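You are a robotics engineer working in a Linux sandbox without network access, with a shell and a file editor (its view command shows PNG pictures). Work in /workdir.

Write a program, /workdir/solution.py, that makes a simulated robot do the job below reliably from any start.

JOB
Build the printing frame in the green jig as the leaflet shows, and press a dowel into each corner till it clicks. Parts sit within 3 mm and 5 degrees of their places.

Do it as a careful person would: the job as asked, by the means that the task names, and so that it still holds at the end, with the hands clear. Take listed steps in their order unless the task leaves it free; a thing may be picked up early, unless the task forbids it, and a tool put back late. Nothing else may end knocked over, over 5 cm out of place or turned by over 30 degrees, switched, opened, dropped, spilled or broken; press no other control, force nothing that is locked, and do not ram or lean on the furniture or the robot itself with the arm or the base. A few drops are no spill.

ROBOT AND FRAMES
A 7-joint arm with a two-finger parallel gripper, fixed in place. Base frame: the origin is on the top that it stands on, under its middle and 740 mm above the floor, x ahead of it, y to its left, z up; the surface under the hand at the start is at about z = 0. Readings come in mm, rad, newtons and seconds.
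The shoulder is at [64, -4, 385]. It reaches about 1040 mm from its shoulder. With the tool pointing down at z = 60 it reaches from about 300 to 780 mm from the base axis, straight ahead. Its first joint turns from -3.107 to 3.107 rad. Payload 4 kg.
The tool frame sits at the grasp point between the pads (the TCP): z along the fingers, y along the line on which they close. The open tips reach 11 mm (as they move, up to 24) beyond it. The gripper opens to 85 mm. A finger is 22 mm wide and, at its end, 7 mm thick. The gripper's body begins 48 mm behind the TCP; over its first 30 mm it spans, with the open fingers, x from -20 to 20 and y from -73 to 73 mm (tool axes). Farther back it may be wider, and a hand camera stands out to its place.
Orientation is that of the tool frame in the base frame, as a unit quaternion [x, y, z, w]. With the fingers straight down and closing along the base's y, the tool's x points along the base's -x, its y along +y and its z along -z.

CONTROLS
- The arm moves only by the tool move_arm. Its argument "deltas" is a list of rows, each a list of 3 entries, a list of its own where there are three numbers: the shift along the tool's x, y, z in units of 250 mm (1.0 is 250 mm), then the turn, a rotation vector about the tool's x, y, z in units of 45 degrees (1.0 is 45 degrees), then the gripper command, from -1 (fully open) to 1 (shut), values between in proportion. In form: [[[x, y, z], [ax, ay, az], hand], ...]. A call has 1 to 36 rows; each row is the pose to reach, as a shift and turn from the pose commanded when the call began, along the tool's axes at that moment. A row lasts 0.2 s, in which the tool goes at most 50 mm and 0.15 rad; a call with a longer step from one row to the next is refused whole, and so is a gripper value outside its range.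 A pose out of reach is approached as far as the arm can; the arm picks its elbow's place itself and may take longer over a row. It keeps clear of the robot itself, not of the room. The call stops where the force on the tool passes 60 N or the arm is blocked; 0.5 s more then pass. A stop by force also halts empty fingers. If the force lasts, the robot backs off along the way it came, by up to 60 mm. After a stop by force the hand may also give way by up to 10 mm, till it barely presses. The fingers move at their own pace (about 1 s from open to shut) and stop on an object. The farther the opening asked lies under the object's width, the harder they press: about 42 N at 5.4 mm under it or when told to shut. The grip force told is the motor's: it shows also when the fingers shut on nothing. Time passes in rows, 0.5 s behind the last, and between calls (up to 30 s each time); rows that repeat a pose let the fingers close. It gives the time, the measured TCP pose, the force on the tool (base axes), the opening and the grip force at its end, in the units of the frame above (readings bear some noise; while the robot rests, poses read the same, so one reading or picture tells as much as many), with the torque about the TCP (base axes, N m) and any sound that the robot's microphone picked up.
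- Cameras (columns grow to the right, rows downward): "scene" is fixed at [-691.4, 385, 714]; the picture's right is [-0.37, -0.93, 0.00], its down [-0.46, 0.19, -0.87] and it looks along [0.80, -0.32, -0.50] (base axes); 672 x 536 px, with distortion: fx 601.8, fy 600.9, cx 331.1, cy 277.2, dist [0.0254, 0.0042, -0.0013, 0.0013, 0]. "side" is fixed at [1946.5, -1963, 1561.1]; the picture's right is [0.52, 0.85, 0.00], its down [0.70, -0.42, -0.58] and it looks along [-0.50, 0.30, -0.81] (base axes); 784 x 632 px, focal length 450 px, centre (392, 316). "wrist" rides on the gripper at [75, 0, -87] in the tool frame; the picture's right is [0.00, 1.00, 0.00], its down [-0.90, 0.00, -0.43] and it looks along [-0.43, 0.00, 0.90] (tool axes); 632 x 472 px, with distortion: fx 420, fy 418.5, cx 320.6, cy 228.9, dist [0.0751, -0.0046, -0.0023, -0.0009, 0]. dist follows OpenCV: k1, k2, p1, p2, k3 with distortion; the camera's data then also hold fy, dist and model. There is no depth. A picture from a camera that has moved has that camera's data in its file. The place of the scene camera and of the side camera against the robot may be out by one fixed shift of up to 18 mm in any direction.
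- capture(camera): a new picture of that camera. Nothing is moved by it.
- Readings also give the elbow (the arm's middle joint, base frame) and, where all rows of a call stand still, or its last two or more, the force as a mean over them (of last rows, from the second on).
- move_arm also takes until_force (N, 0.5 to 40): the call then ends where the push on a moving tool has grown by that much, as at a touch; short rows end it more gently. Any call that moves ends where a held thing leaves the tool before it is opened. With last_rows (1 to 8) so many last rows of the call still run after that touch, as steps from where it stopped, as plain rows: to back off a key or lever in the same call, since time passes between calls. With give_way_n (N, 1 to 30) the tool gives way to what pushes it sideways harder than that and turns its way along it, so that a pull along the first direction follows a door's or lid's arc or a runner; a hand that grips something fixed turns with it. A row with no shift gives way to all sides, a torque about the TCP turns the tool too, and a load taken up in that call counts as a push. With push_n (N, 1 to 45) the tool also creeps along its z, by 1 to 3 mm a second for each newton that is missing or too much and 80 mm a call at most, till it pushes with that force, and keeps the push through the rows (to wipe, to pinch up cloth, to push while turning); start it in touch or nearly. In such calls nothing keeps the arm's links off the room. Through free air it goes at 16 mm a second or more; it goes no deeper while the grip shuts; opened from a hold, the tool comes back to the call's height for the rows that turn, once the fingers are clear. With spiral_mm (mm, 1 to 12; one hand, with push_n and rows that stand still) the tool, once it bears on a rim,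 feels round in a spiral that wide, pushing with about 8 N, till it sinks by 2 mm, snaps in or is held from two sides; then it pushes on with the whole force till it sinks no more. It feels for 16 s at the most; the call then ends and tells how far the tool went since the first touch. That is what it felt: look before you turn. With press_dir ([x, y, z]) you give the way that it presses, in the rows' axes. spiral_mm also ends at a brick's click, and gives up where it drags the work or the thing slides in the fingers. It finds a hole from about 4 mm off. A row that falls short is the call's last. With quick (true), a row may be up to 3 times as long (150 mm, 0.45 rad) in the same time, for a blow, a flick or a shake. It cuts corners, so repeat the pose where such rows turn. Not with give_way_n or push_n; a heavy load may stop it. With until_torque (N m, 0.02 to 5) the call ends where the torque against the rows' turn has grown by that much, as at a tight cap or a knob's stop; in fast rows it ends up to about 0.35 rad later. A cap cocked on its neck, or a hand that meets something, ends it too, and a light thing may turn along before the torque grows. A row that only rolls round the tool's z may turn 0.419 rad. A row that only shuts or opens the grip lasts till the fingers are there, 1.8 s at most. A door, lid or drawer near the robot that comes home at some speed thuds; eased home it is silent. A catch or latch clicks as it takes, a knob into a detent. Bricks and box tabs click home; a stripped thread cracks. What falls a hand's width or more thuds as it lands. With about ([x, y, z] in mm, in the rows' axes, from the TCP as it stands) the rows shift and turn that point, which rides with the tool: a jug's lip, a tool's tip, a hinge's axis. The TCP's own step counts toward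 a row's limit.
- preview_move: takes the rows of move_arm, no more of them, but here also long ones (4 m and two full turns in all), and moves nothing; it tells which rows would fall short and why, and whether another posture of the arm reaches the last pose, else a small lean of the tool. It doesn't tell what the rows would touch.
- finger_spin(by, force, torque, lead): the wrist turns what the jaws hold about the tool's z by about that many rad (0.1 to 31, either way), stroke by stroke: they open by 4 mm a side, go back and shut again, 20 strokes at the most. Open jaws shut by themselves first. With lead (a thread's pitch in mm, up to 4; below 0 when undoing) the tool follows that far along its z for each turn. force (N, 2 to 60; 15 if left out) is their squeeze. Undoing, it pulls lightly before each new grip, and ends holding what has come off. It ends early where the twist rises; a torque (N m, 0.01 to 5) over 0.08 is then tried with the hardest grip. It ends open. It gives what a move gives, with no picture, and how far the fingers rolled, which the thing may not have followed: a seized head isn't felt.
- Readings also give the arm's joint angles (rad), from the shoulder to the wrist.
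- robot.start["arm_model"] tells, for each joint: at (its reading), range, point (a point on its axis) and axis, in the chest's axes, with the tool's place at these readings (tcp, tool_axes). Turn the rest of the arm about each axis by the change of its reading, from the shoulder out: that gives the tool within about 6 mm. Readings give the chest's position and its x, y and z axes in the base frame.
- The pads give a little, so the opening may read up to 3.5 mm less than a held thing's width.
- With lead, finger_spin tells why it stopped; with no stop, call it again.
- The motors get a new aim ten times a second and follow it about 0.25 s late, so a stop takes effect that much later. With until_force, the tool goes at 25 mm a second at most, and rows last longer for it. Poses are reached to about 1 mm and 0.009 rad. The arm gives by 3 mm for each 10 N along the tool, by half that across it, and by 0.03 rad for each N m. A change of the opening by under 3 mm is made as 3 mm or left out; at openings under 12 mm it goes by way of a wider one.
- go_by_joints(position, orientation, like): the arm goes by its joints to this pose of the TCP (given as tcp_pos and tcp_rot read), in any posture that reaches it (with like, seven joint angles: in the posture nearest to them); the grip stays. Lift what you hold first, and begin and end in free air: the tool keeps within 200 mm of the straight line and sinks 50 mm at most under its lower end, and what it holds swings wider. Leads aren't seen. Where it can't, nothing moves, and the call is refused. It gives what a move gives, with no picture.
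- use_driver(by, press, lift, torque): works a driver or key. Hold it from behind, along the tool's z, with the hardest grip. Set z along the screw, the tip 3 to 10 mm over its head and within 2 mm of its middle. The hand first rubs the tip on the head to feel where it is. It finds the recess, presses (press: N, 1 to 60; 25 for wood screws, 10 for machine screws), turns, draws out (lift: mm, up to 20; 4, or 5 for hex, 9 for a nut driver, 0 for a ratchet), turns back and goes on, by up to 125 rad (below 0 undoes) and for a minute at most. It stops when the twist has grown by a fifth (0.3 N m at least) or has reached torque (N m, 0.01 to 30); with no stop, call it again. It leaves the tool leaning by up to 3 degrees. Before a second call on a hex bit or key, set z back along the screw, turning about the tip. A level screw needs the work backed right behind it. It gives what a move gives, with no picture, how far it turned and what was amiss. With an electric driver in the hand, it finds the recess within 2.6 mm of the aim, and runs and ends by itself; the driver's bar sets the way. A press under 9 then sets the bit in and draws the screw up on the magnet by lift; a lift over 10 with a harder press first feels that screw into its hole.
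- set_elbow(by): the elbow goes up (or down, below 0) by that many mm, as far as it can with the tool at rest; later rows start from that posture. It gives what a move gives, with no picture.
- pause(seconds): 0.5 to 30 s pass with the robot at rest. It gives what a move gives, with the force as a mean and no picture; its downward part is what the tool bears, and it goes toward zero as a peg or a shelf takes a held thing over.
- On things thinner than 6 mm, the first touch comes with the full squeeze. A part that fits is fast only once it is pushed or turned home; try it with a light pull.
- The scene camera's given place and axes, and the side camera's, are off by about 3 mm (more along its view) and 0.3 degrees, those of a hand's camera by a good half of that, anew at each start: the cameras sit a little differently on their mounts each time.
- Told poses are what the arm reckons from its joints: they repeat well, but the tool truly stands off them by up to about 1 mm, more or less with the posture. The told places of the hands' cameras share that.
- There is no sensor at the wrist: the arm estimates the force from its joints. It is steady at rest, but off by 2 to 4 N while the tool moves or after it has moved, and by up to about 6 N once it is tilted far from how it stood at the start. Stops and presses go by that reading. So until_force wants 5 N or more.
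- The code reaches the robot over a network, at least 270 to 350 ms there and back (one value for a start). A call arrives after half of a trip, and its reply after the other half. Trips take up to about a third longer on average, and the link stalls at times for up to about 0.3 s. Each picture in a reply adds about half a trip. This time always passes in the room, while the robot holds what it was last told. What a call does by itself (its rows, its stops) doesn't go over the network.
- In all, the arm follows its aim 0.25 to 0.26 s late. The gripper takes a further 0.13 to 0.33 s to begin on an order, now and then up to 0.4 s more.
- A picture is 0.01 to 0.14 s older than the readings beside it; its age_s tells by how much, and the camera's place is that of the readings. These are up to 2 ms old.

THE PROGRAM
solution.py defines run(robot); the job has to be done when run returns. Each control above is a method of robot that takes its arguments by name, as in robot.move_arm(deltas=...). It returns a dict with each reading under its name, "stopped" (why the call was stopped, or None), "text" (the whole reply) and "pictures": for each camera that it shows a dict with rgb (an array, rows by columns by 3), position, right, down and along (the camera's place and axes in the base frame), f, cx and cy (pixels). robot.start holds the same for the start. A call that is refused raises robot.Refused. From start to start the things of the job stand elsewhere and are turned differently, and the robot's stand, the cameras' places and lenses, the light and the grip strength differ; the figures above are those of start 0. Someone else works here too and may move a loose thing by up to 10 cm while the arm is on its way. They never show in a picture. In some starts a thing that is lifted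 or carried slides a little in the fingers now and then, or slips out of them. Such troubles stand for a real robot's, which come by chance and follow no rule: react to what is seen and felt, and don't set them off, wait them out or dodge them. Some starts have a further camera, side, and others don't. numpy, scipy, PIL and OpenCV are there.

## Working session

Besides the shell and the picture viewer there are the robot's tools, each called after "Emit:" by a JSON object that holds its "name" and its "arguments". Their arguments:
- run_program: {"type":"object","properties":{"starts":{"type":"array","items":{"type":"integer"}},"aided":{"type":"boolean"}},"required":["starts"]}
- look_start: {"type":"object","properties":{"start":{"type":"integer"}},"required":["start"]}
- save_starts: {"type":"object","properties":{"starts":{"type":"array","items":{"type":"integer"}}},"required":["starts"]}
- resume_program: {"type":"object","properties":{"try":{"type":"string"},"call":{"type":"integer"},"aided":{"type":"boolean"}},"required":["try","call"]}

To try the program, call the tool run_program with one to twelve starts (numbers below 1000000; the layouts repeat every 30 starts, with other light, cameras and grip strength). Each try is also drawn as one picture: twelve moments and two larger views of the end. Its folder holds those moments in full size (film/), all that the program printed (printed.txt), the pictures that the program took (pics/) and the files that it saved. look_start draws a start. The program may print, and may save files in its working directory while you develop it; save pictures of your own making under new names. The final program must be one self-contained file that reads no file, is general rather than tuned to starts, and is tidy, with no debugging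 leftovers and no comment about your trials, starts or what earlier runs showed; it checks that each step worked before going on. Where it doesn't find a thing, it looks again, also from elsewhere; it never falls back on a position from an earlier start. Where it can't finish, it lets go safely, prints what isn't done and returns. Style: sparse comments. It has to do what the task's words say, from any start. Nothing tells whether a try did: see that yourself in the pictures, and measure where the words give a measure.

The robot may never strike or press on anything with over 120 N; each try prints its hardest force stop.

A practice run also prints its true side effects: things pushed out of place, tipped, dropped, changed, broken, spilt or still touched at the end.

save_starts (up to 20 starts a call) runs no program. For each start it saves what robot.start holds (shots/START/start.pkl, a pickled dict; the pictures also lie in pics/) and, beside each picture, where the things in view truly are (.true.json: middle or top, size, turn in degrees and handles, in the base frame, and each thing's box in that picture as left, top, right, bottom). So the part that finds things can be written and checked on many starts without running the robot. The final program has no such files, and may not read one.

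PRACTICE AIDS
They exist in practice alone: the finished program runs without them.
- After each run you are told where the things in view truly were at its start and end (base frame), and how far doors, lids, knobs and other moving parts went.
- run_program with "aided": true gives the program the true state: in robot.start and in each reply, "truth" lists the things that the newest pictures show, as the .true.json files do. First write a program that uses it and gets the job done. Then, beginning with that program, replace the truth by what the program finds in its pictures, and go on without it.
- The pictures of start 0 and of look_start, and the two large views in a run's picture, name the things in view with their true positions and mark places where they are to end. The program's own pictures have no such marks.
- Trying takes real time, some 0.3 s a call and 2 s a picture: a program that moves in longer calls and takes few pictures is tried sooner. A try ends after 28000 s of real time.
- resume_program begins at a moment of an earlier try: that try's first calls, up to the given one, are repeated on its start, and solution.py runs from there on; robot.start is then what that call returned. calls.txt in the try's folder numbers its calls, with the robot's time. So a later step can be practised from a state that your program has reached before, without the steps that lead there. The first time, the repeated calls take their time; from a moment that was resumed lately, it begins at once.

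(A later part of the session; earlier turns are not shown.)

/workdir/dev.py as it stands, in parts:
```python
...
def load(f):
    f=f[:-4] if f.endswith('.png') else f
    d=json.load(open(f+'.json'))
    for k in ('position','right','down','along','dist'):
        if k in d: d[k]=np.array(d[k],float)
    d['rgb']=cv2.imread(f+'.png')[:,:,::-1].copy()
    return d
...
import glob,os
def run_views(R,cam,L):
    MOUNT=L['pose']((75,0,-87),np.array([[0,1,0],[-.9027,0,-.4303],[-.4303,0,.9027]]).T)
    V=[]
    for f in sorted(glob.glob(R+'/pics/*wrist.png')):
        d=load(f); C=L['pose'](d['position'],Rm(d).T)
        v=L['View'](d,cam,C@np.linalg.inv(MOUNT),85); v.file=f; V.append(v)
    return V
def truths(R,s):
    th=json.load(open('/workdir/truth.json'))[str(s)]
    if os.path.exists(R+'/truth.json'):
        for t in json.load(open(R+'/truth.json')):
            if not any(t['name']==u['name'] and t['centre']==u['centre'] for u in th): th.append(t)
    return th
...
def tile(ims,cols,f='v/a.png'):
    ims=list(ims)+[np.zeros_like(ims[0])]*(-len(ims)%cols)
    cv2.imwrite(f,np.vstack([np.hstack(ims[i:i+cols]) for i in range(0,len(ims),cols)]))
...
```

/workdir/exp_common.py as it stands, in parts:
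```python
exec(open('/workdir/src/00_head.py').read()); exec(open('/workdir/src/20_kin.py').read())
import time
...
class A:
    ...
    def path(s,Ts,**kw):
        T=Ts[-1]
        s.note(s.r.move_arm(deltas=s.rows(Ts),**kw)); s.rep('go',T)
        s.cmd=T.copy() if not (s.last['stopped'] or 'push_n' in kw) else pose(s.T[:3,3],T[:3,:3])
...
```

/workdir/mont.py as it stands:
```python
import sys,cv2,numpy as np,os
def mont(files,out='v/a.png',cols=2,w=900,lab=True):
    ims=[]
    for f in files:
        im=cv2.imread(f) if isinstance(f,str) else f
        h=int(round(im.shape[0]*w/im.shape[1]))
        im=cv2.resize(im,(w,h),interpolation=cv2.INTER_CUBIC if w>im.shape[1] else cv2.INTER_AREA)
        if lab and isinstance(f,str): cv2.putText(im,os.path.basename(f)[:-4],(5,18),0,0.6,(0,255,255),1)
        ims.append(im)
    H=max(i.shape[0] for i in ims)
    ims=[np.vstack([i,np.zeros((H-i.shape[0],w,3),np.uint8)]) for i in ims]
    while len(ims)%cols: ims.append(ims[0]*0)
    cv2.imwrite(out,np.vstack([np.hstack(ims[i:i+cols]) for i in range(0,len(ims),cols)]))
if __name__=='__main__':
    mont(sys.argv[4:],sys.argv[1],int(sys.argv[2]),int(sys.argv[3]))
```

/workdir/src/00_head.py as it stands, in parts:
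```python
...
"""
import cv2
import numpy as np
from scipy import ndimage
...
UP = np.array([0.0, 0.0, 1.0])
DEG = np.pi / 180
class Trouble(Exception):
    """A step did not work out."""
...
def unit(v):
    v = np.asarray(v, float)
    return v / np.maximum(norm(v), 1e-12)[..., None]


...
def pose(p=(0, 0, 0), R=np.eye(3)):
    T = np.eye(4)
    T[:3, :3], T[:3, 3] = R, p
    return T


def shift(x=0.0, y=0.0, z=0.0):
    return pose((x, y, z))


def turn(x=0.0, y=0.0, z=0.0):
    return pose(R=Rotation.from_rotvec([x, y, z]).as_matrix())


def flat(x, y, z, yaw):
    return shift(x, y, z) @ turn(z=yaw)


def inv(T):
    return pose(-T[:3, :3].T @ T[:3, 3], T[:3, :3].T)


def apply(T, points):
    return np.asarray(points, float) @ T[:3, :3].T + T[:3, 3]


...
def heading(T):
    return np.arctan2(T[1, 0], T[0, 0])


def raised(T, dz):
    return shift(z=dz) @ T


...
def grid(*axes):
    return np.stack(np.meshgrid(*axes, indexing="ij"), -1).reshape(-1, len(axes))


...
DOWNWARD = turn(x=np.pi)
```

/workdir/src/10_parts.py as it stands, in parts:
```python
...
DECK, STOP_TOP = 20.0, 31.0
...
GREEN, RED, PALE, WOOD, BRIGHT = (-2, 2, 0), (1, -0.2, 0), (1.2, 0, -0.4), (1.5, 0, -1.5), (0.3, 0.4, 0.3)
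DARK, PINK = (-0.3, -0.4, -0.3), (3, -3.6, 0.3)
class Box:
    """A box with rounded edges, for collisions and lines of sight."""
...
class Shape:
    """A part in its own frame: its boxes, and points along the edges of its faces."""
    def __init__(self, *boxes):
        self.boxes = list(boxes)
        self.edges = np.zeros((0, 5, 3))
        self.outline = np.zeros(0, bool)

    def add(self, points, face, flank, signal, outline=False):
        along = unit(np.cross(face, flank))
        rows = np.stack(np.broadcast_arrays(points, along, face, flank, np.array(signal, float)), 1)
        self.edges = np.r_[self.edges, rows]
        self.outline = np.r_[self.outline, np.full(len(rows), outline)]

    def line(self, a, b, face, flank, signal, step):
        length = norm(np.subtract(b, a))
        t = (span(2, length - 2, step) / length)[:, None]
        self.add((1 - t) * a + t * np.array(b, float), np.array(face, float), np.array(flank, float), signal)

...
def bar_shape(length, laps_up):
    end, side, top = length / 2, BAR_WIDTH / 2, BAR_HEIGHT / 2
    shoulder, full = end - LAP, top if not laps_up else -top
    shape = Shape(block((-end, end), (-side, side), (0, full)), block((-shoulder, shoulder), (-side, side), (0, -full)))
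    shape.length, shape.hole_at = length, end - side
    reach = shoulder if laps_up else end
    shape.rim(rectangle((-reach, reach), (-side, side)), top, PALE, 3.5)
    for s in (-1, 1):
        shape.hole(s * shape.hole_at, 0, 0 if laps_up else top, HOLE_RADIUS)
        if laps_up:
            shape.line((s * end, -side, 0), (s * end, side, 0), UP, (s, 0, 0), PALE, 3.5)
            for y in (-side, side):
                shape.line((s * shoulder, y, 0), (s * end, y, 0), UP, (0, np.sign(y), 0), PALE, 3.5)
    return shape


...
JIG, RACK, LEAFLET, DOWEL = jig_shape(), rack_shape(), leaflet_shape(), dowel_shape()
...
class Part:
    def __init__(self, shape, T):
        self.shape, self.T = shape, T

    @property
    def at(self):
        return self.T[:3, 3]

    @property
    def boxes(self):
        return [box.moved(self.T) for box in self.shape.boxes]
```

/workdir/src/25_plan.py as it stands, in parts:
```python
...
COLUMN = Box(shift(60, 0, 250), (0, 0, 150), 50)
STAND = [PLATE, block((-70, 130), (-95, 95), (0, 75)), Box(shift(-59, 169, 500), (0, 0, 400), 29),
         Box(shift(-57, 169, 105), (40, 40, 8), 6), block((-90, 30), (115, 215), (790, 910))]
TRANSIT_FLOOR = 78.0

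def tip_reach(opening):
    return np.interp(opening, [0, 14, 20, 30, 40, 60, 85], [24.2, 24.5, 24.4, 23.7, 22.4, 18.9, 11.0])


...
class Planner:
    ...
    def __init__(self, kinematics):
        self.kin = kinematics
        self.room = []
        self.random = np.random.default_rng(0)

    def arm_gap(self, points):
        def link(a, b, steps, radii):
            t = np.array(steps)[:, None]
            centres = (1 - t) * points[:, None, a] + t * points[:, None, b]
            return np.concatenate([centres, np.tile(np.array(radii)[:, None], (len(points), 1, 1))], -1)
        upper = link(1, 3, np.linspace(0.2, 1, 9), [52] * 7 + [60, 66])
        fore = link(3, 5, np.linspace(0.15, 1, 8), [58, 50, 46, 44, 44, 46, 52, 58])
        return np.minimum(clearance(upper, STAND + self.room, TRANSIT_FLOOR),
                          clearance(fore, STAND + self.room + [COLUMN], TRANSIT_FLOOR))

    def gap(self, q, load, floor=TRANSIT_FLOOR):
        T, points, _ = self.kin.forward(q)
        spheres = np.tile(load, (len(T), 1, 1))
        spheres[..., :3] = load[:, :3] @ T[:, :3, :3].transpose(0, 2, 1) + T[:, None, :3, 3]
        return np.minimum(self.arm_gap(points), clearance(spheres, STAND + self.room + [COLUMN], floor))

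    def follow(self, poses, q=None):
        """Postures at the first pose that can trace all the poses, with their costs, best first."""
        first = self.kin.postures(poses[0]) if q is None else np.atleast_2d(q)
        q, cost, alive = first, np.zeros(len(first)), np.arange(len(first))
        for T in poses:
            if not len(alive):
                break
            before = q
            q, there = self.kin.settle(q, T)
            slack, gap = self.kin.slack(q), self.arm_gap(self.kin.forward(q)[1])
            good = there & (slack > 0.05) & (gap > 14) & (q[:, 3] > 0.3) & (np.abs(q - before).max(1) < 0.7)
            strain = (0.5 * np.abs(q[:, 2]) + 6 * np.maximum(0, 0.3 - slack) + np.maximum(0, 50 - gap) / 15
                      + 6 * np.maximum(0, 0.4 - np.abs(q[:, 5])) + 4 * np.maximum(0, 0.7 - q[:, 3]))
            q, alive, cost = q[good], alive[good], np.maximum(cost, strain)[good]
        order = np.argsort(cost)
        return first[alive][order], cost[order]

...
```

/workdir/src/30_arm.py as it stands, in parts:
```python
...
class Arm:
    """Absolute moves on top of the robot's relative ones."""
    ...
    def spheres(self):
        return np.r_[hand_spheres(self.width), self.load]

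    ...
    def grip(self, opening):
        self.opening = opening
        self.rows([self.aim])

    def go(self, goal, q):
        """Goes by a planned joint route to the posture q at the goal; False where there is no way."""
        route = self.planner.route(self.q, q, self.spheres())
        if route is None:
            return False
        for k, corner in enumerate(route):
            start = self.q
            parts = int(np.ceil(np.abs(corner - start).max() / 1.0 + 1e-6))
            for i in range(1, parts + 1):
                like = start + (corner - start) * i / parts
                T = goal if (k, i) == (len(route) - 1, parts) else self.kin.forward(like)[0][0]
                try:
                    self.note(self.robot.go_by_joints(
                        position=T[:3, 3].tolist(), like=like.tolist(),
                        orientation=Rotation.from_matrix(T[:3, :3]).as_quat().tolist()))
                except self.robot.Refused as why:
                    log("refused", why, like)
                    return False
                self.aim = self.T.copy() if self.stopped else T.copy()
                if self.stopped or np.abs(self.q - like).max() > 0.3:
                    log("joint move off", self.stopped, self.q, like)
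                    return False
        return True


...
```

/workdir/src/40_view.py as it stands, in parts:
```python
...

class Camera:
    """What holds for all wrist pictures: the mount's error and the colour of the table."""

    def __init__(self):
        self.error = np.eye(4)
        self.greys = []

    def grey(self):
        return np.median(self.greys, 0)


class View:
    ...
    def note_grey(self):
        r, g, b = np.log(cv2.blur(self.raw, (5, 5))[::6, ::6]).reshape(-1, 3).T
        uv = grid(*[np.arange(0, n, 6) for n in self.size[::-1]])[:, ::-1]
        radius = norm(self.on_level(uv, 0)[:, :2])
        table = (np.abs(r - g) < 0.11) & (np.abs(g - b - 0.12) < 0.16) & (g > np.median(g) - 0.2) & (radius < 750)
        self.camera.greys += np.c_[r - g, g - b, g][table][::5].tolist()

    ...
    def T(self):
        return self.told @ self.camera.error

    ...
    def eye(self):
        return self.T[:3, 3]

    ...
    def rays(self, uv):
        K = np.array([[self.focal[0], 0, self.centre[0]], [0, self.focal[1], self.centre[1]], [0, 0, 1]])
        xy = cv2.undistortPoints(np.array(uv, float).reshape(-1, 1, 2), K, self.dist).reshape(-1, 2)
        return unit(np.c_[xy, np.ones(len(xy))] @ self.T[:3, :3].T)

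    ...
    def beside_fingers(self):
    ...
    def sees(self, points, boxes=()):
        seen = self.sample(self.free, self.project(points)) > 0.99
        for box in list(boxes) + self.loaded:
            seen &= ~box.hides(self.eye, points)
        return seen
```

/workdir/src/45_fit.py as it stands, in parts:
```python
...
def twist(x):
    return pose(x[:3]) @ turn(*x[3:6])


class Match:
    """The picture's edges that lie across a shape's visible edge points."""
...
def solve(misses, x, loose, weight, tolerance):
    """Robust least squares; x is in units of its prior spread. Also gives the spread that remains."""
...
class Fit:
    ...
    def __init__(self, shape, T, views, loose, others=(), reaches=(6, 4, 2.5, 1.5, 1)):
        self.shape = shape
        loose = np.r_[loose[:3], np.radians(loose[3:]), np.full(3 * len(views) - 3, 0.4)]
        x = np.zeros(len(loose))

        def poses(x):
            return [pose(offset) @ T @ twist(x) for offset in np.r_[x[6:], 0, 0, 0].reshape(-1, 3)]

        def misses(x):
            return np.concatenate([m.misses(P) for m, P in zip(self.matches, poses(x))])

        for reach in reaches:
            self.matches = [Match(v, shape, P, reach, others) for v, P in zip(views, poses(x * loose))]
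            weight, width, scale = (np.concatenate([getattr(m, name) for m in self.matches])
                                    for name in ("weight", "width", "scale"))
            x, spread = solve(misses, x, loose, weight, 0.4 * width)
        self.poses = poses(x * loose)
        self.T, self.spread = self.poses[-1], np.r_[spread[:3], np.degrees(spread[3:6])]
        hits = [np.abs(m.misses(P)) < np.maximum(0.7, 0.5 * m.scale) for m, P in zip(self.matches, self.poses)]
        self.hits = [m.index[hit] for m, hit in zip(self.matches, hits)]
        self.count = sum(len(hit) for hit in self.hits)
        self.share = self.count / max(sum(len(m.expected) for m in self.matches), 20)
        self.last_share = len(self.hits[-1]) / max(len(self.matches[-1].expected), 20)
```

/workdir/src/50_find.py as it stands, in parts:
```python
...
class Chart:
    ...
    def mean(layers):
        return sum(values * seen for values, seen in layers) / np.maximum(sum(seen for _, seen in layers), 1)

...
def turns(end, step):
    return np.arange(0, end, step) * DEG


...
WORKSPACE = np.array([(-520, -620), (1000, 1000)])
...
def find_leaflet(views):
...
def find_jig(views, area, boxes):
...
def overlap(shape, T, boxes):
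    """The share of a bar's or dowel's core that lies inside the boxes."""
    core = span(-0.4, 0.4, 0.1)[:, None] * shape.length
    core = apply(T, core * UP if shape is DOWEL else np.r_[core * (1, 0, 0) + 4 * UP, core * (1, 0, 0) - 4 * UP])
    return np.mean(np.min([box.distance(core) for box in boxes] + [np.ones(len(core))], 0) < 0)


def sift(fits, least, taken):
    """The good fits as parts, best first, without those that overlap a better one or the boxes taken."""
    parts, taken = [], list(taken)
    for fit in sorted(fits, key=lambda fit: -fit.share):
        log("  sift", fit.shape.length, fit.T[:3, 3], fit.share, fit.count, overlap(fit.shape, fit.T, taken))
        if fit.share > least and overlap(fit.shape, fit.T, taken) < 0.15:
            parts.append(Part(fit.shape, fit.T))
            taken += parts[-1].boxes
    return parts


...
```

View /workdir/v/a.png

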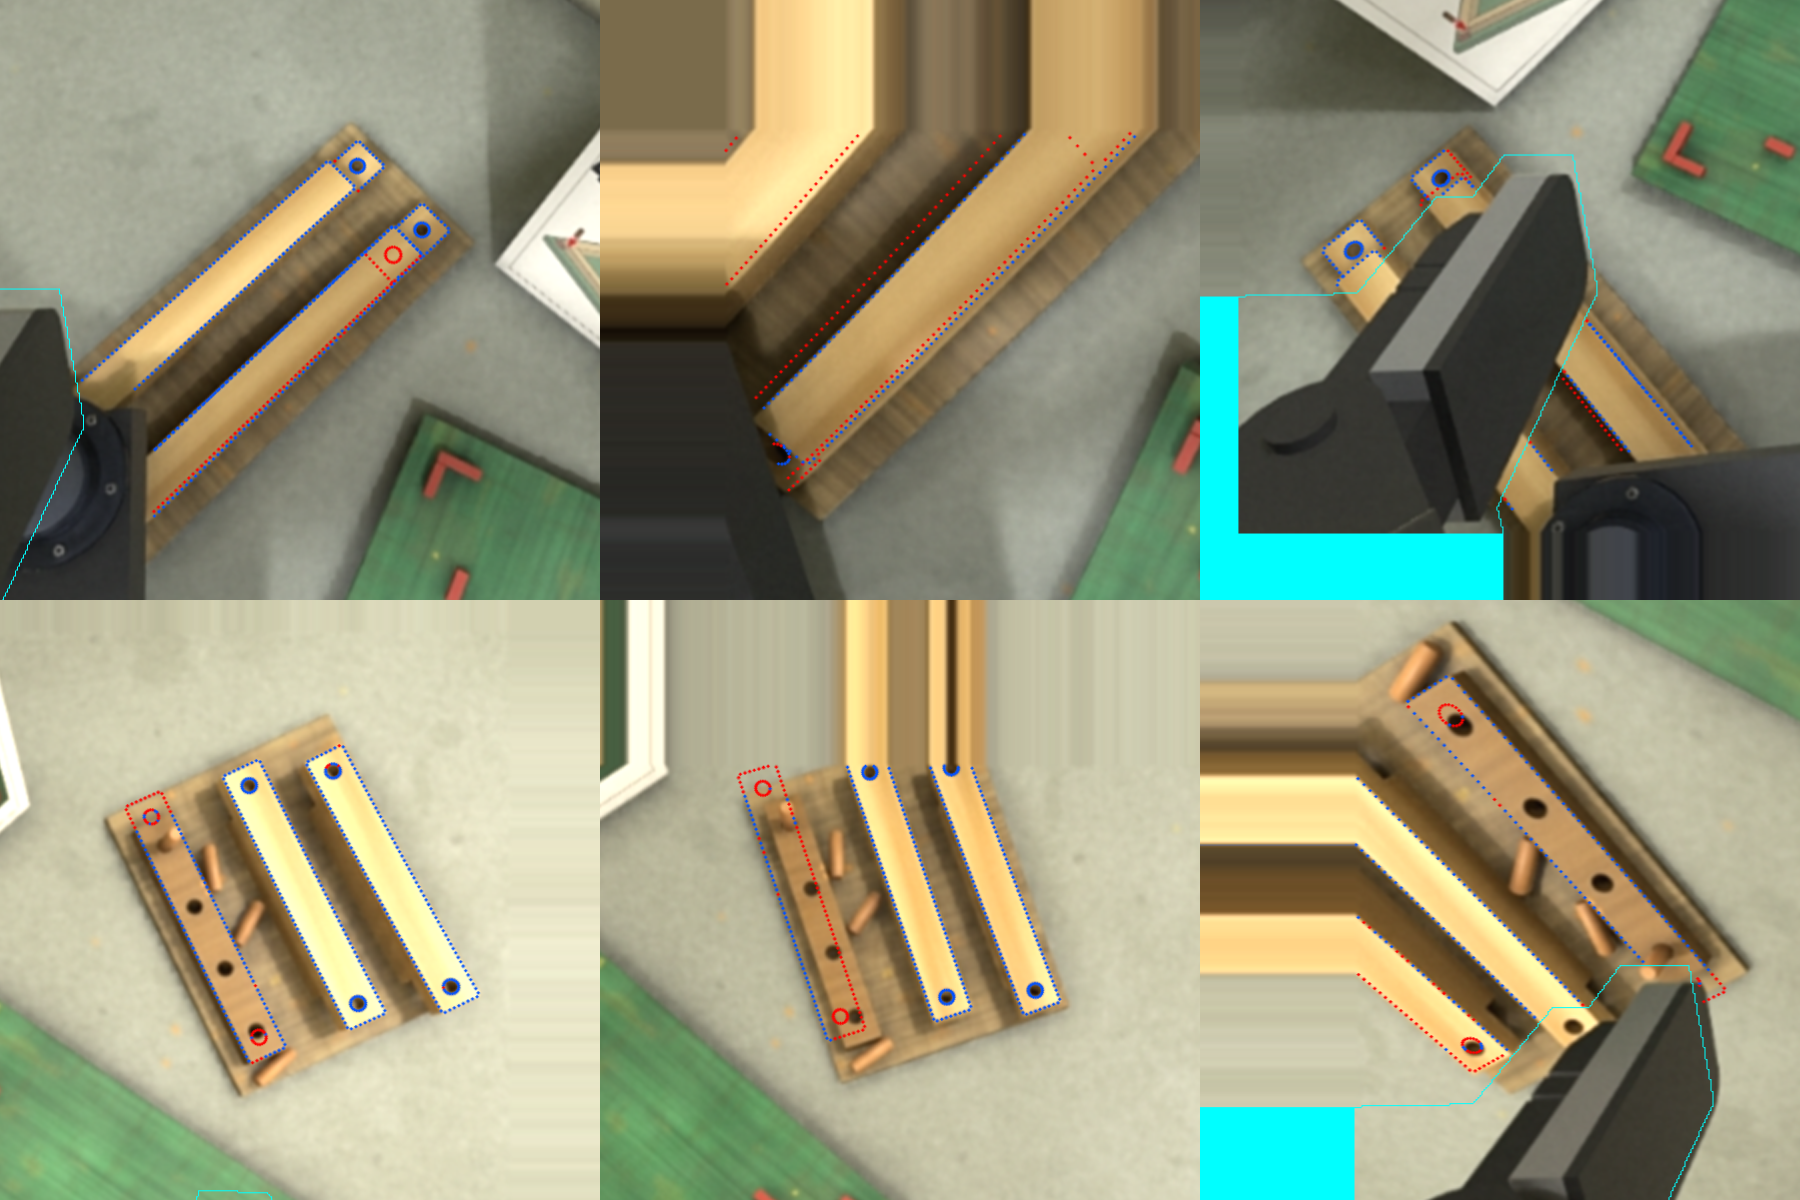

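```bash
cd /workdir; python3 - <<'E'
s=open('/workdir/src/40_view.py').read()
a=s.index('class Camera'); b=s.index('    @property\n    def rgb')
s=s[:a]+'''def camera_pose(picture):
    axes = np.array([picture["right"], picture["down"], picture["along"]], float).T
    return pose(picture["position"], Rotation.from_matrix(axes).as_matrix())


class Camera:
    """What holds for all wrist pictures: the mount, its error and the colour of the table."""

    def __init__(self, mount):
        self.mount, self.error = mount, np.eye(4)
        self.greys = []

    def grey(self):
        return np.median(self.greys, 0)


class View:
    """A wrist picture with its camera model."""

    def __init__(self, picture, camera, opening):
        self.camera, self.opening = camera, opening
        self.tool = camera_pose(picture) @ inv(camera.mount)
        self.focal = np.array([picture["f"], picture.get("fy", picture["f"])], float)
        self.centre = np.array([picture["cx"], picture["cy"]], float)
        self.dist = np.array(picture.get("dist", np.zeros(5)), float)
        self.size = np.array(picture["rgb"].shape[1::-1])
        self.raw = cv2.GaussianBlur(np.asarray(picture["rgb"], np.float32), (0, 0), 0.7) + 4
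        self.free = self.beside_fingers()
        self.loaded = []
        self.balanced, self.images = None, {}

    def imagined(self, tool, opening=None):
        """What the camera would cover from another pose."""
        view = copy.copy(self)
        view.tool, view.loaded = tool, []
        if opening is not None:
            view.opening = opening
            view.free = view.beside_fingers()
        return view

'''+s[b:]
s=s.replace("return self.told @ self.camera.error","return self.tool @ self.camera.mount @ self.camera.error")
open('/workdir/src/40_view.py','w').write(s)
s=open('/workdir/src/00_head.py').read()
s=s.replace("import cv2\n","import copy\n\nimport cv2\n")
open('/workdir/src/00_head.py','w').write(s)

s=open('/workdir/src/45_fit.py').read()
s=s.replace('''        self.share = self.count / max(sum(len(m.expected) for m in self.matches), 20)
        self.last_share = len(self.hits[-1]) / max(len(self.matches[-1].expected), 20)
''','''        got = [shape.worth[hit].sum() for hit in self.hits]
        due = [shape.worth[m.expected].sum() for m in self.matches]
        self.share, self.last_share = sum(got) / max(sum(due), 20), got[-1] / max(due[-1], 20)


def pads_shape(opening):
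    shape, y, tip = Shape(), opening / 2, tip_reach(opening)
    for s in (-1, 1):
        shape.line((-9, s * y, tip), (9, s * y, tip), (0, -s, 0), UP, DARK, 1)
        shape.line((-11, s * y, tip - 2), (-11, s * y, tip - 34), (0, -s, 0), (-1, 0, 0), DARK, 1.5)
        shape.line((11, s * y, tip), (11, s * (y + 7), tip), (1, 0, 0), UP, DARK, 0.5)
        shape.line((11, s * (y + 7), tip), (11, s * (y + 7), tip - 10), (1, 0, 0), (0, s, 0), DARK, 1)
    return shape


def calibrate(camera, views, jig, boxes, fingers=1):
    """Finds the error of the camera's mount from the jig and the open fingers. Gives the jig's pose."""
    loose = np.r_[2, 2, 2, [0.2 * DEG] * 3, 5, 5, 1, 0.1 * DEG, 0.1 * DEG, 2 * DEG,
                  np.tile([0.4] * 3 + [0.03 * DEG] * 3, len(views))]
    x, pads, bare = np.zeros(len(loose)), pads_shape(85), [copy.copy(view) for view in views]
    for view in bare:
        view.free = np.ones_like(view.free)

    def poses(x):
        camera.error = twist(x)
        return [jig @ twist(x[6:]) @ twist(off) for off in x[12:].reshape(-1, 6)] + [view.tool for view in views]

    def misses(x):
        return np.concatenate([m.misses(T) for m, T in zip(matches, poses(x))])

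    for reach in (5, 3, 2, 1.2, 0.8, 0.6):
        places = poses(x * loose)
        matches = [Match(view, JIG, T, reach, boxes) for view, T in zip(views, places)]
        matches += [Match(view, pads, view.tool, reach) for view in bare]
        for m in matches[len(views):]:
            m.weight = m.weight * 0.2 * fingers
        weight, width = (np.concatenate([getattr(m, name) for m in matches]) for name in ("weight", "width"))
        x, spread = solve(misses, x, loose, weight, 0.4 * width)
    places = poses(x * loose)
    log("camera", (x * loose)[:3], np.degrees(x * loose)[3:6], spread[:3], np.degrees(spread[3:6]))
    camera.debug = (x * loose, matches, places)
    return jig @ twist((x * loose)[6:])
''')
open('/workdir/src/45_fit.py','w').write(s)

s=open('/workdir/src/10_parts.py').read()
s=s.replace('''        self.outline = np.zeros(0, bool)
''','''        self.outline, self.worth = np.zeros(0, bool), np.zeros(0)
''').replace('''np.full(len(rows), outline)]
''','''np.full(len(rows), outline)]
        self.worth = np.r_[self.worth, np.ones(len(rows))]
''').replace('''(0, np.sign(y), 0), PALE, 3.5)
''','''(0, np.sign(y), 0), PALE, 3.5)
    shape.worth[np.abs(shape.edges[:, 3, 0]) > 0.01] = 2.5
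''')
open('/workdir/src/10_parts.py','w').write(s)
s=open('/workdir/src/50_find.py').read()
s=s.replace("overlap(fit.shape, fit.T, taken) < 0.15","overlap(fit.shape, fit.T, taken) < 0.35")
open('/workdir/src/50_find.py','w').write(s)

s=open('/workdir/src/25_plan.py').read()
s=s.replace("TRANSIT_FLOOR = 78.0","ARM_FLOOR, HAND_FLOOR = 60.0, 36.0")
s=s.replace("STAND + self.room, TRANSIT_FLOOR)","STAND + self.room, ARM_FLOOR)").replace("[COLUMN], TRANSIT_FLOOR))","[COLUMN], ARM_FLOOR))")
s=s.replace("def gap(self, q, load, floor=TRANSIT_FLOOR):","def gap(self, q, load):").replace("STAND + self.room + [COLUMN], floor))","STAND + self.room + self.things + [COLUMN], HAND_FLOOR))")
s=s.replace("        self.room = []\n","        self.room, self.things = [], []\n")
s=s.replace('''        """Postures at the first pose that can trace all the poses, with their costs, best first."""''','''        """First and last postures of the ways to trace all the poses, with their costs, best first."""''')
s=s.replace("return first[alive][order], cost[order]","return first[alive][order], q[order], cost[order]")
open('/workdir/src/25_plan.py','w').write(s)
E
cat > src/60_look.py <<'E'

# ---------------------------------------------------------------- looking round

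def ring_of_boxes(inner, height):
    return [Box(flat(60, 0, 0, a) @ shift(inner + 200), (200, 100 + 0.7 * inner, height)) for a in turns(360, 30)]


class Bench:
    """The arm, its camera and what is known of the things on the table."""

    def __init__(self, robot):
        self.robot, self.arm = robot, Arm(robot)
        self.planner = self.arm.planner
        picture = robot.start["pictures"]["wrist"]
        self.camera = Camera(inv(self.arm.T) @ camera_pose(picture))
        self.view = View(picture, self.camera, self.arm.width)
        self.leaflet = self.jig = self.rack = None
        self.loose, self.laid = [], {}

    def boxes(self, but=()):
        """The boxes of all the low things."""
        parts = [self.jig, self.rack] + self.loose + [self.in_jig(slot) for slot in self.laid if slot not in but]
        return [box for part in parts if part and part not in but for box in part.boxes]

    def screens(self):
        return STAND + (self.leaflet.boxes if self.leaflet else [])

    def in_jig(self, slot):
        return Part(self.laid[slot].shape, self.jig.T @ self.laid[slot].T)

    def snap(self):
        self.view = View(self.robot.capture(camera="wrist")["pictures"]["wrist"], self.camera, self.arm.width)
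        note_view(self.view)
        return self.view

    def travel(self, options):
        """Goes to the cheapest of the options (cost, pose, posture) that there is a way to; gives its index."""
        self.planner.things = self.boxes()
        costs = [cost + 0.4 * np.abs(q - self.arm.q).max() + 0.08 * np.abs(q - self.arm.q).sum()
                 for cost, _, q in options]
        for k in np.argsort(costs)[:5]:
            if self.arm.go(*options[k][1:]):
                return k
        raise Trouble("no way for the arm")

    def look(self, points, distance, unlike=(), apart=25 * DEG, like=()):
        """Takes a picture of the points from about that far, and from a side unlike that of other views."""
        points = np.atleast_2d(points)
        centre = (points.min(0) + points.max(0)) / 2
        self.arm.open(85)
        view, choices = self.view.imagined(np.eye(4), 85), []
        sight = view.rays([(view.centre[0], 0.34 * view.size[1])])[0]
        ahead = np.arctan2(-sight[0], sight[2])
        for yaw, pitch, roll, far in grid(turns(360, 22.5), np.array([-30, -15, 0, 15, 30]) * DEG,
                                          np.array([-25, 0, 25]) * DEG, [1, 1.25]):
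            T = turn(z=yaw) @ DOWNWARD @ turn(x=roll) @ turn(y=ahead + pitch)
            ray = T[:3, :3] @ sight
            T[:3, 3] = centre - far * distance * ray - T[:3, :3] @ view.eye
            cost = 2.5 * (1 + ray[2]) * 4 + 2 * (far - 1)
            cost += sum(10 * max(0, apart - np.arccos(ray @ unit(centre - other.eye))) for other in unlike)
            cost += sum(1 + T[:2, 0] @ other.tool[:2, 0] for other in like)
            choices.append((cost + 12 * (1 - view.imagined(T).sees(points, self.screens()).mean()), T))
        self.planner.things, options = self.boxes(), []
        for cost, T in sorted(choices, key=lambda choice: choice[0]):
            if len(options) > 20 and cost > min(option[0] for option in options) + 1:
                break
            postures, _, strains = self.planner.follow([T])
            if len(postures):
                clear = self.planner.gap(postures, self.arm.spheres()) > 22
                options += [(cost + strain, T, q) for q, strain in zip(postures[clear], strains[clear])]
        self.travel(options)
        return self.snap()

    def sweep(self, azimuths, radius=470):
        return [self.look((60 + radius * np.cos(a), radius * np.sin(a), 0) + grid([-60, 60], [-60, 60], [0]), 620)
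                for a in np.array(azimuths) * DEG]

    def survey(self):
        """Finds the leaflet, the jig and the rack, and calibrates the camera on the jig."""
        self.arm.line(raised(self.arm.aim, max(0, 400 - self.arm.aim[2, 3])))
        self.planner.room = ring_of_boxes(300, 262) + ring_of_boxes(700, 2000)
        views, jig, leaflet = [self.view], None, None
        for azimuths in ((130, 85, 45, 5, -35), (-60, -15, 25, 65, 105, 155)):
            views += self.sweep(azimuths)
            for view in views:
                view.note_grey()
            leaflet = find_leaflet(views)
            self.leaflet = Part(LEAFLET, leaflet.T) if leaflet and leaflet.share > 0.25 else None
            jig = find_jig(views, WORKSPACE, self.screens())
            if self.leaflet and jig and jig.share > 0.5:
                break
        if not self.leaflet or not jig or jig.share <= 0.5:
            raise Trouble("the jig or the leaflet is not to be seen")
        wall = Box(flat(*self.leaflet.at[:2], 0, heading(self.leaflet.T)) @ shift(y=600), (1200, 490, 2000))
        self.planner.room = self.leaflet.boxes + [wall]
        self.jig = Part(JIG, jig.T)
        close = []
        for _ in range(3):
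            close.append(self.look(self.jig_corners(), 360, like=close[-1:], unlike=close, apart=18 * DEG))
        self.jig.T = calibrate(self.camera, views + close, self.jig.T, self.screens())
        self.overview = views

    def jig_corners(self):
        return apply(self.jig.T, grid([-165, 0, 165], [-115, 0, 115], [DECK]))

E
python3 - <<'E'
s=open('/workdir/src/30_arm.py').read()
s=s.replace('''    def go(self''','''    def open(self, opening):
        if abs(self.width - opening) > 1.5:
            self.grip(opening)

    def go(self''')
open('/workdir/src/30_arm.py','w').write(s)
E
cat > lib.py <<'E'
import glob,time,json,os
for _f in sorted(glob.glob('/workdir/src/*.py')):
    exec(compile(open(_f).read(),_f,'exec'))
np.set_printoptions(precision=2,suppress=True,linewidth=200)
LOGF=None; VIEWS=[]
def log(*a):
    a=['%.2f'%x if isinstance(x,(float,np.floating)) else x for x in a]
    print(*a,flush=True,file=LOGF)
def note_view(v):
    VIEWS.append(dict(opening=float(v.opening),mount=v.camera.mount.tolist(),error=v.camera.error.tolist(),tool=v.tool.tolist()))
    json.dump(VIEWS,open('views.json','w')); log('VIEW',len(VIEWS),v.tool[:3,3],'axis',v.tool[:3,2],'w',v.opening)
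E
python3 - <<'E'
s=open('/workdir/dev.py').read()
a=s.index('def run_views'); b=s.index('def truths')
s=s[:a]+'''def run_views(R,L,only=None,calibrated=False):
    info=json.load(open(R+'/views.json')); cam=L['Camera'](np.array(info[0]['mount']))
    F=sorted(glob.glob(R+'/pics/*wrist.png'),key=lambda f:int(os.path.basename(f).split('_')[0])); info=[dict(opening=85)]+info
    V=[]
    for i,(f,d) in enumerate(zip(F,info)):
        if i<6 or only is None or i in only:
            v=L['View'](load(f),cam,d['opening']); v.file=f
        else: v=None
        V.append(v)
    for v in V[:6]: v.note_grey()
    if calibrated: cam.error=np.array(info[-1]['error'])
    return cam,V
'''+s[b:]
open('/workdir/dev.py','w').write(s)
E
cat > solution.py <<'E'
exec(open('/workdir/lib.py').read())
def run(robot):
    global LOGF
    LOGF=open('log.txt','w')
    truth=list(robot.start['truth']); cap=robot.capture
    class R:
        def __getattr__(s,k): return getattr(robot,k)
        def capture(s,**k):
            r=cap(**k)
            for t in r['truth']:
                if t not in truth: truth.append(t)
            json.dump(truth,open('truth.json','w')); return r
    b=Bench(R()); t=time.time(); b.survey(); log('survey time',time.time()-t)
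    T=lambda t:flat(*t['centre'],t['yaw']*DEG)
    for n,h in (('long frame bar',150),('short frame bar',100)):
        P=np.concatenate([apply(T(t),[(-h,0,12),(0,0,12),(h,0,12)]) for t in truth if t['name']==n])
        b.look(P,300)
    D=[t['centre'] for t in truth if t['name']=='beech dowel']
    v=b.look(D,320); b.look(D,320,unlike=[v])
    for d in D[:4]:
        v=b.look(d,200); b.look(d,200,unlike=[v])
    print('done',time.time()-t)
E
```

```text
(no output)
```

Emit:
{"name": "run_program", "arguments": {"starts": [0,1,6,7,12,18], "aided": true}}

```text
start 0: the program ran to its end; ended at 127 s after 49 calls; force stops 0; side effects: none; picture: runs/010_start0/film.png
truly, at the start (base frame, mm): frame jig middle [258.0, 201.0, 16.0], turned -88.0 degrees; long frame bar middle [-39.0, 315.0, 18.0], turned 91.0 degrees; short frame bar middle [596.0, 247.0, 18.0], turned 95.0 degrees; long frame bar middle [27.0, 316.0, 18.0], turned 91.0 degrees; short frame bar middle [658.0, 253.0, 18.0], turned 95.0 degrees; beech dowel middle [513.0, 187.0, 11.0], turned 178.0 degrees; beech dowel middle [540.0, 345.0, 11.0], turned 34.0 degrees; beech dowel middle [559.0, 133.0, 11.0], turned 63.0 degrees; beech dowel middle [557.0, 174.0, 11.0], turned 1.0 degrees; frame leaflet middle [331.0, 508.0, 133.0], turned -2.0 degrees; dowel board middle [595.0, 247.0, 9.0], turned 5.0 degrees
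truly, at the end (base frame, mm): frame jig middle [258.0, 201.0, 16.0], turned -88.0 degrees; long frame bar middle [-39.0, 315.0, 18.0], turned 91.0 degrees; short frame bar middle [596.0, 247.0, 18.0], turned 95.0 degrees; long frame bar middle [27.0, 316.0, 18.0], turned 91.0 degrees; short frame bar middle [658.0, 253.0, 18.0], turned 95.0 degrees; beech dowel middle [513.0, 187.0, 11.0], turned 178.0 degrees; beech dowel middle [540.0, 345.0, 11.0], turned 34.0 degrees; beech dowel middle [559.0, 133.0, 11.0], turned 63.0 degrees; beech dowel middle [557.0, 174.0, 11.0], turned 1.0 degrees; dowel board middle [595.0, 247.0, 9.0], turned 5.0 degrees
done 181.89700388908386

start 1: the program ran to its end; ended at 110 s after 48 calls; force stops 0; side effects: none; picture: runs/010_start1/film.png
truly, at the start (base frame, mm): frame jig middle [429.0, -73.0, 16.0], turned 60.0 degrees; long frame bar middle [224.0, 254.0, 18.0], turned 46.0 degrees; short frame bar middle [687.0, -239.0, 18.0], turned 30.0 degrees; long frame bar middle [329.0, 276.0, 18.0], turned -139.0 degrees; short frame bar middle [702.0, -298.0, 18.0], turned -149.0 degrees; beech dowel middle [668.0, -211.0, 11.0], turned -110.0 degrees; beech dowel middle [707.0, -182.0, 11.0], turned -79.0 degrees; beech dowel middle [565.0, -236.0, 11.0], turned -123.0 degrees; beech dowel middle [719.0, -145.0, 23.0], turned 30.0 degrees; frame leaflet middle [661.0, 168.0, 133.0], turned -44.0 degrees
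truly, at the end (base frame, mm): frame jig middle [429.0, -73.0, 16.0], turned 60.0 degrees; long frame bar middle [224.0, 254.0, 18.0], turned 46.0 degrees; short frame bar middle [687.0, -239.0, 18.0], turned 30.0 degrees; long frame bar middle [329.0, 276.0, 18.0], turned -139.0 degrees; short frame bar middle [702.0, -298.0, 18.0], turned -149.0 degrees; beech dowel middle [668.0, -211.0, 11.0], turned -110.0 degrees; beech dowel middle [707.0, -182.0, 11.0], turned -79.0 degrees; beech dowel middle [565.0, -236.0, 11.0], turned -123.0 degrees; beech dowel middle [719.0, -145.0, 23.0], turned 30.0 degrees; dowel board middle [686.0, -238.0, 9.0], turned -60.0 degrees; frame leaflet middle [661.0, 168.0, 133.0], turned -44.0 degrees
truly, parts that move: brown mailer right front ear turns from 90 (shut) to 0 (open) degrees: -0 at the start, -0 to -0 on the way, -0 at the end; brown mailer front wall turns from 90 (shut) to 0 (open) degrees: 0 at the start, 0 to 0 on the way, 0 at the end
done 164.41027450561523

start 6: the program ran to its end; ended at 108 s after 46 calls; force stops 0; side effects: none; picture: runs/010_start6/film.png
truly, at the start (base frame, mm): frame jig middle [325.0, 290.0, 16.0], turned 0.0 degrees; long frame bar middle [-12.0, 417.0, 18.0], turned -69.0 degrees; short frame bar middle [609.0, 315.0, 18.0], turned 94.0 degrees; long frame bar middle [85.0, 322.0, 18.0], turned 90.0 degrees; short frame bar middle [692.0, 301.0, 18.0], turned 88.0 degrees; beech dowel middle [578.0, 176.0, 5.0], turned -83.0 degrees; beech dowel middle [524.0, 257.0, 8.0], turned 117.0 degrees; beech dowel middle [522.0, 283.0, 5.0], turned -171.0 degrees; long bar board middle [52.0, 322.0, 3.0], turned 0.0 degrees; frame leaflet middle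 [380.0, 581.0, 133.0], turned -5.0 degrees
truly, at the end (base frame, mm): frame jig middle [325.0, 290.0, 16.0], turned 0.0 degrees; long frame bar middle [-12.0, 417.0, 18.0], turned -69.0 degrees; short frame bar middle [609.0, 315.0, 18.0], turned 94.0 degrees; long frame bar middle [85.0, 322.0, 18.0], turned 90.0 degrees; short frame bar middle [692.0, 301.0, 18.0], turned 88.0 degrees; beech dowel middle [578.0, 176.0, 5.0], turned -83.0 degrees; beech dowel middle [524.0, 257.0, 8.0], turned 117.0 degrees; beech dowel middle [522.0, 283.0, 5.0], turned -171.0 degrees; beech dowel middle [543.0, 389.0, 11.0], turned -5.0 degrees; dowel board middle [629.0, 303.0, 9.0], turned -2.0 degrees; frame leaflet middle [380.0, 581.0, 133.0], turned -5.0 degrees
done 174.45467376708984

start 7: the program ran to its end; ended at 116 s after 49 calls; force stops 0; side effects: none; picture: runs/010_start7/film.png
truly, at the start (base frame, mm): frame jig middle [139.0, 408.0, 16.0], turned -30.0 degrees; long frame bar middle [-165.0, 249.0, 18.0], turned 129.0 degrees; short frame bar middle [279.0, 776.0, 18.0], turned 14.0 degrees; long frame bar middle [-114.0, 291.0, 18.0], turned 129.0 degrees; short frame bar middle [431.0, 623.0, 18.0], turned 131.0 degrees; beech dowel middle [424.0, 546.0, 5.0], turned 150.0 degrees; beech dowel middle [318.0, 487.0, 5.0], turned -141.0 degrees; beech dowel middle [369.0, 503.0, 5.0], turned 132.0 degrees; beech dowel middle [174.0, 665.0, 11.0], turned 46.0 degrees; frame leaflet middle [-94.0, 663.0, 133.0], turned 45.0 degrees; long bar board middle [-139.0, 270.0, 3.0], turned 39.0 degrees
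truly, at the end (base frame, mm): frame jig middle [139.0, 408.0, 16.0], turned -30.0 degrees; long frame bar middle [-165.0, 249.0, 18.0], turned 129.0 degrees; short frame bar middle [279.0, 776.0, 18.0], turned 14.0 degrees; long frame bar middle [-114.0, 291.0, 18.0], turned 129.0 degrees; short frame bar middle [431.0, 623.0, 18.0], turned 131.0 degrees; beech dowel middle [424.0, 546.0, 5.0], turned 150.0 degrees; beech dowel middle [318.0, 487.0, 5.0], turned -141.0 degrees; beech dowel middle [369.0, 503.0, 5.0], turned 132.0 degrees; beech dowel middle [174.0, 665.0, 11.0], turned 46.0 degrees; dowel board middle [311.0, 644.0, 9.0], turned 45.0 degrees; frame leaflet middle [-94.0, 663.0, 133.0], turned 45.0 degrees
done 166.3447790145874

start 12: the program ran to its end; ended at 120 s after 48 calls; force stops 0; side effects: none; picture: runs/010_start12/film.png
truly, at the start (base frame, mm): frame jig middle [325.0, 240.0, 16.0], turned 0.0 degrees; long frame bar middle [15.0, 307.0, 18.0], turned 95.0 degrees; short frame bar middle [614.0, 284.0, 18.0], turned 86.0 degrees; long frame bar middle [81.0, 312.0, 18.0], turned 95.0 degrees; short frame bar middle [676.0, 280.0, 18.0], turned 86.0 degrees; beech dowel middle [506.0, 356.0, 5.0], turned -4.0 degrees; beech dowel middle [583.0, 325.0, 11.0], turned 41.0 degrees; beech dowel middle [549.0, 184.0, 11.0], turned 73.0 degrees; beech dowel middle [652.0, 159.0, 9.0], turned -121.0 degrees; dowel board middle [613.0, 284.0, 9.0], turned -4.0 degrees
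truly, at the end (base frame, mm): frame jig middle [325.0, 240.0, 16.0], turned 0.0 degrees; long frame bar middle [15.0, 307.0, 18.0], turned 95.0 degrees; short frame bar middle [614.0, 284.0, 18.0], turned 86.0 degrees; long frame bar middle [81.0, 312.0, 18.0], turned 95.0 degrees; short frame bar middle [676.0, 280.0, 18.0], turned 86.0 degrees; beech dowel middle [506.0, 356.0, 5.0], turned -4.0 degrees; beech dowel middle [583.0, 325.0, 11.0], turned 41.0 degrees; beech dowel middle [549.0, 184.0, 11.0], turned 73.0 degrees; beech dowel middle [652.0, 159.0, 9.0], turned -121.0 degrees; dowel board middle [613.0, 284.0, 9.0], turned -4.0 degrees
done 178.27245235443115

start 18: the program ran to its end; ended at 125 s after 48 calls; force stops 0; side effects: none; picture: runs/010_start18/film.png
truly, at the start (base frame, mm): frame jig middle [275.0, 290.0, 16.0], turned 0.0 degrees; long frame bar middle [-72.0, 425.0, 18.0], turned 94.0 degrees; short frame bar middle [577.0, 296.0, 18.0], turned 90.0 degrees; long frame bar middle [13.0, 339.0, 18.0], turned 89.0 degrees; short frame bar middle [635.0, 184.0, 18.0], turned -86.0 degrees; beech dowel middle [489.0, 274.0, 11.0], turned -14.0 degrees; beech dowel middle [478.0, 168.0, 5.0], turned -13.0 degrees; beech dowel middle [471.0, 214.0, 5.0], turned -178.0 degrees; beech dowel middle [458.0, 410.0, 5.0], turned -12.0 degrees; dowel board middle [576.0, 296.0, 9.0], turned 0.0 degrees; frame leaflet middle [387.0, 576.0, 133.0], turned -2.0 degrees
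truly, at the end (base frame, mm): frame jig middle [275.0, 290.0, 16.0], turned 0.0 degrees; long frame bar middle [-72.0, 425.0, 18.0], turned 94.0 degrees; short frame bar middle [577.0, 296.0, 18.0], turned 90.0 degrees; long frame bar middle [13.0, 339.0, 18.0], turned 89.0 degrees; short frame bar middle [635.0, 184.0, 18.0], turned -86.0 degrees; beech dowel middle [489.0, 274.0, 11.0], turned -14.0 degrees; beech dowel middle [478.0, 168.0, 5.0], turned -13.0 degrees; beech dowel middle [471.0, 214.0, 5.0], turned -178.0 degrees; beech dowel middle [458.0, 410.0, 5.0], turned -12.0 degrees; frame leaflet middle [387.0, 576.0, 133.0], turned -2.0 degrees; dowel board middle [576.0, 296.0, 9.0], turned 0.0 degrees
truly, parts that move: brown mailer right front ear turns from 90 (shut) to 0 (open) degrees: -0 at the start, -0 to -0 on the way, -0 at the end; brown mailer right outer wall turns from 90 (shut) to 0 (open) degrees: -0 at the start, -0 to -0 on the way, -0 at the end; brown mailer right inner wall turns from 90 (shut) to 0 (open) degrees: 0 at the start, 0 to 0 on the way, 0 at the end; brown mailer right back ear turns from 90 (shut) to 0 (open) degrees: 0 at the start, 0 to 0 on the way, 0 at the end
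done 179.5326805114746
```

```bash
cd /workdir; grep -h -E "camera|survey" runs/010_*/log.txt; python3 mont.py v/a.png 5 380 $(ls runs/010_start18/pics/*wrist.png | tail -n +2 | head -20)
```

```text
camera [-0.01  0.25  1.65] [ 0.06  0.15 -0.12] [0.05 0.05 0.04] [0.02 0.02 0.02]
survey time 85.30
camera [-2.02 -0.68 -2.  ] [ 0.16  0.26 -0.14] [0.05 0.05 0.05] [0.02 0.02 0.03]
survey time 78.87
camera [1.16 1.93 3.22] [-0.   -0.07 -0.01] [0.05 0.05 0.05] [0.02 0.02 0.02]
survey time 89.38
camera [-0.16  1.07  1.75] [-0.02  0.15 -0.07] [0.05 0.05 0.05] [0.02 0.02 0.02]
survey time 83.18
camera [ 0.31 -1.3   1.24] [-0.16 -0.03  0.19] [0.04 0.05 0.04] [0.02 0.02 0.02]
survey time 79.84
camera [ 0.96 -1.27 -2.5 ] [0.05 0.09 0.06] [0.06 0.05 0.05] [0.02 0.02 0.03]
survey time 81.36
```

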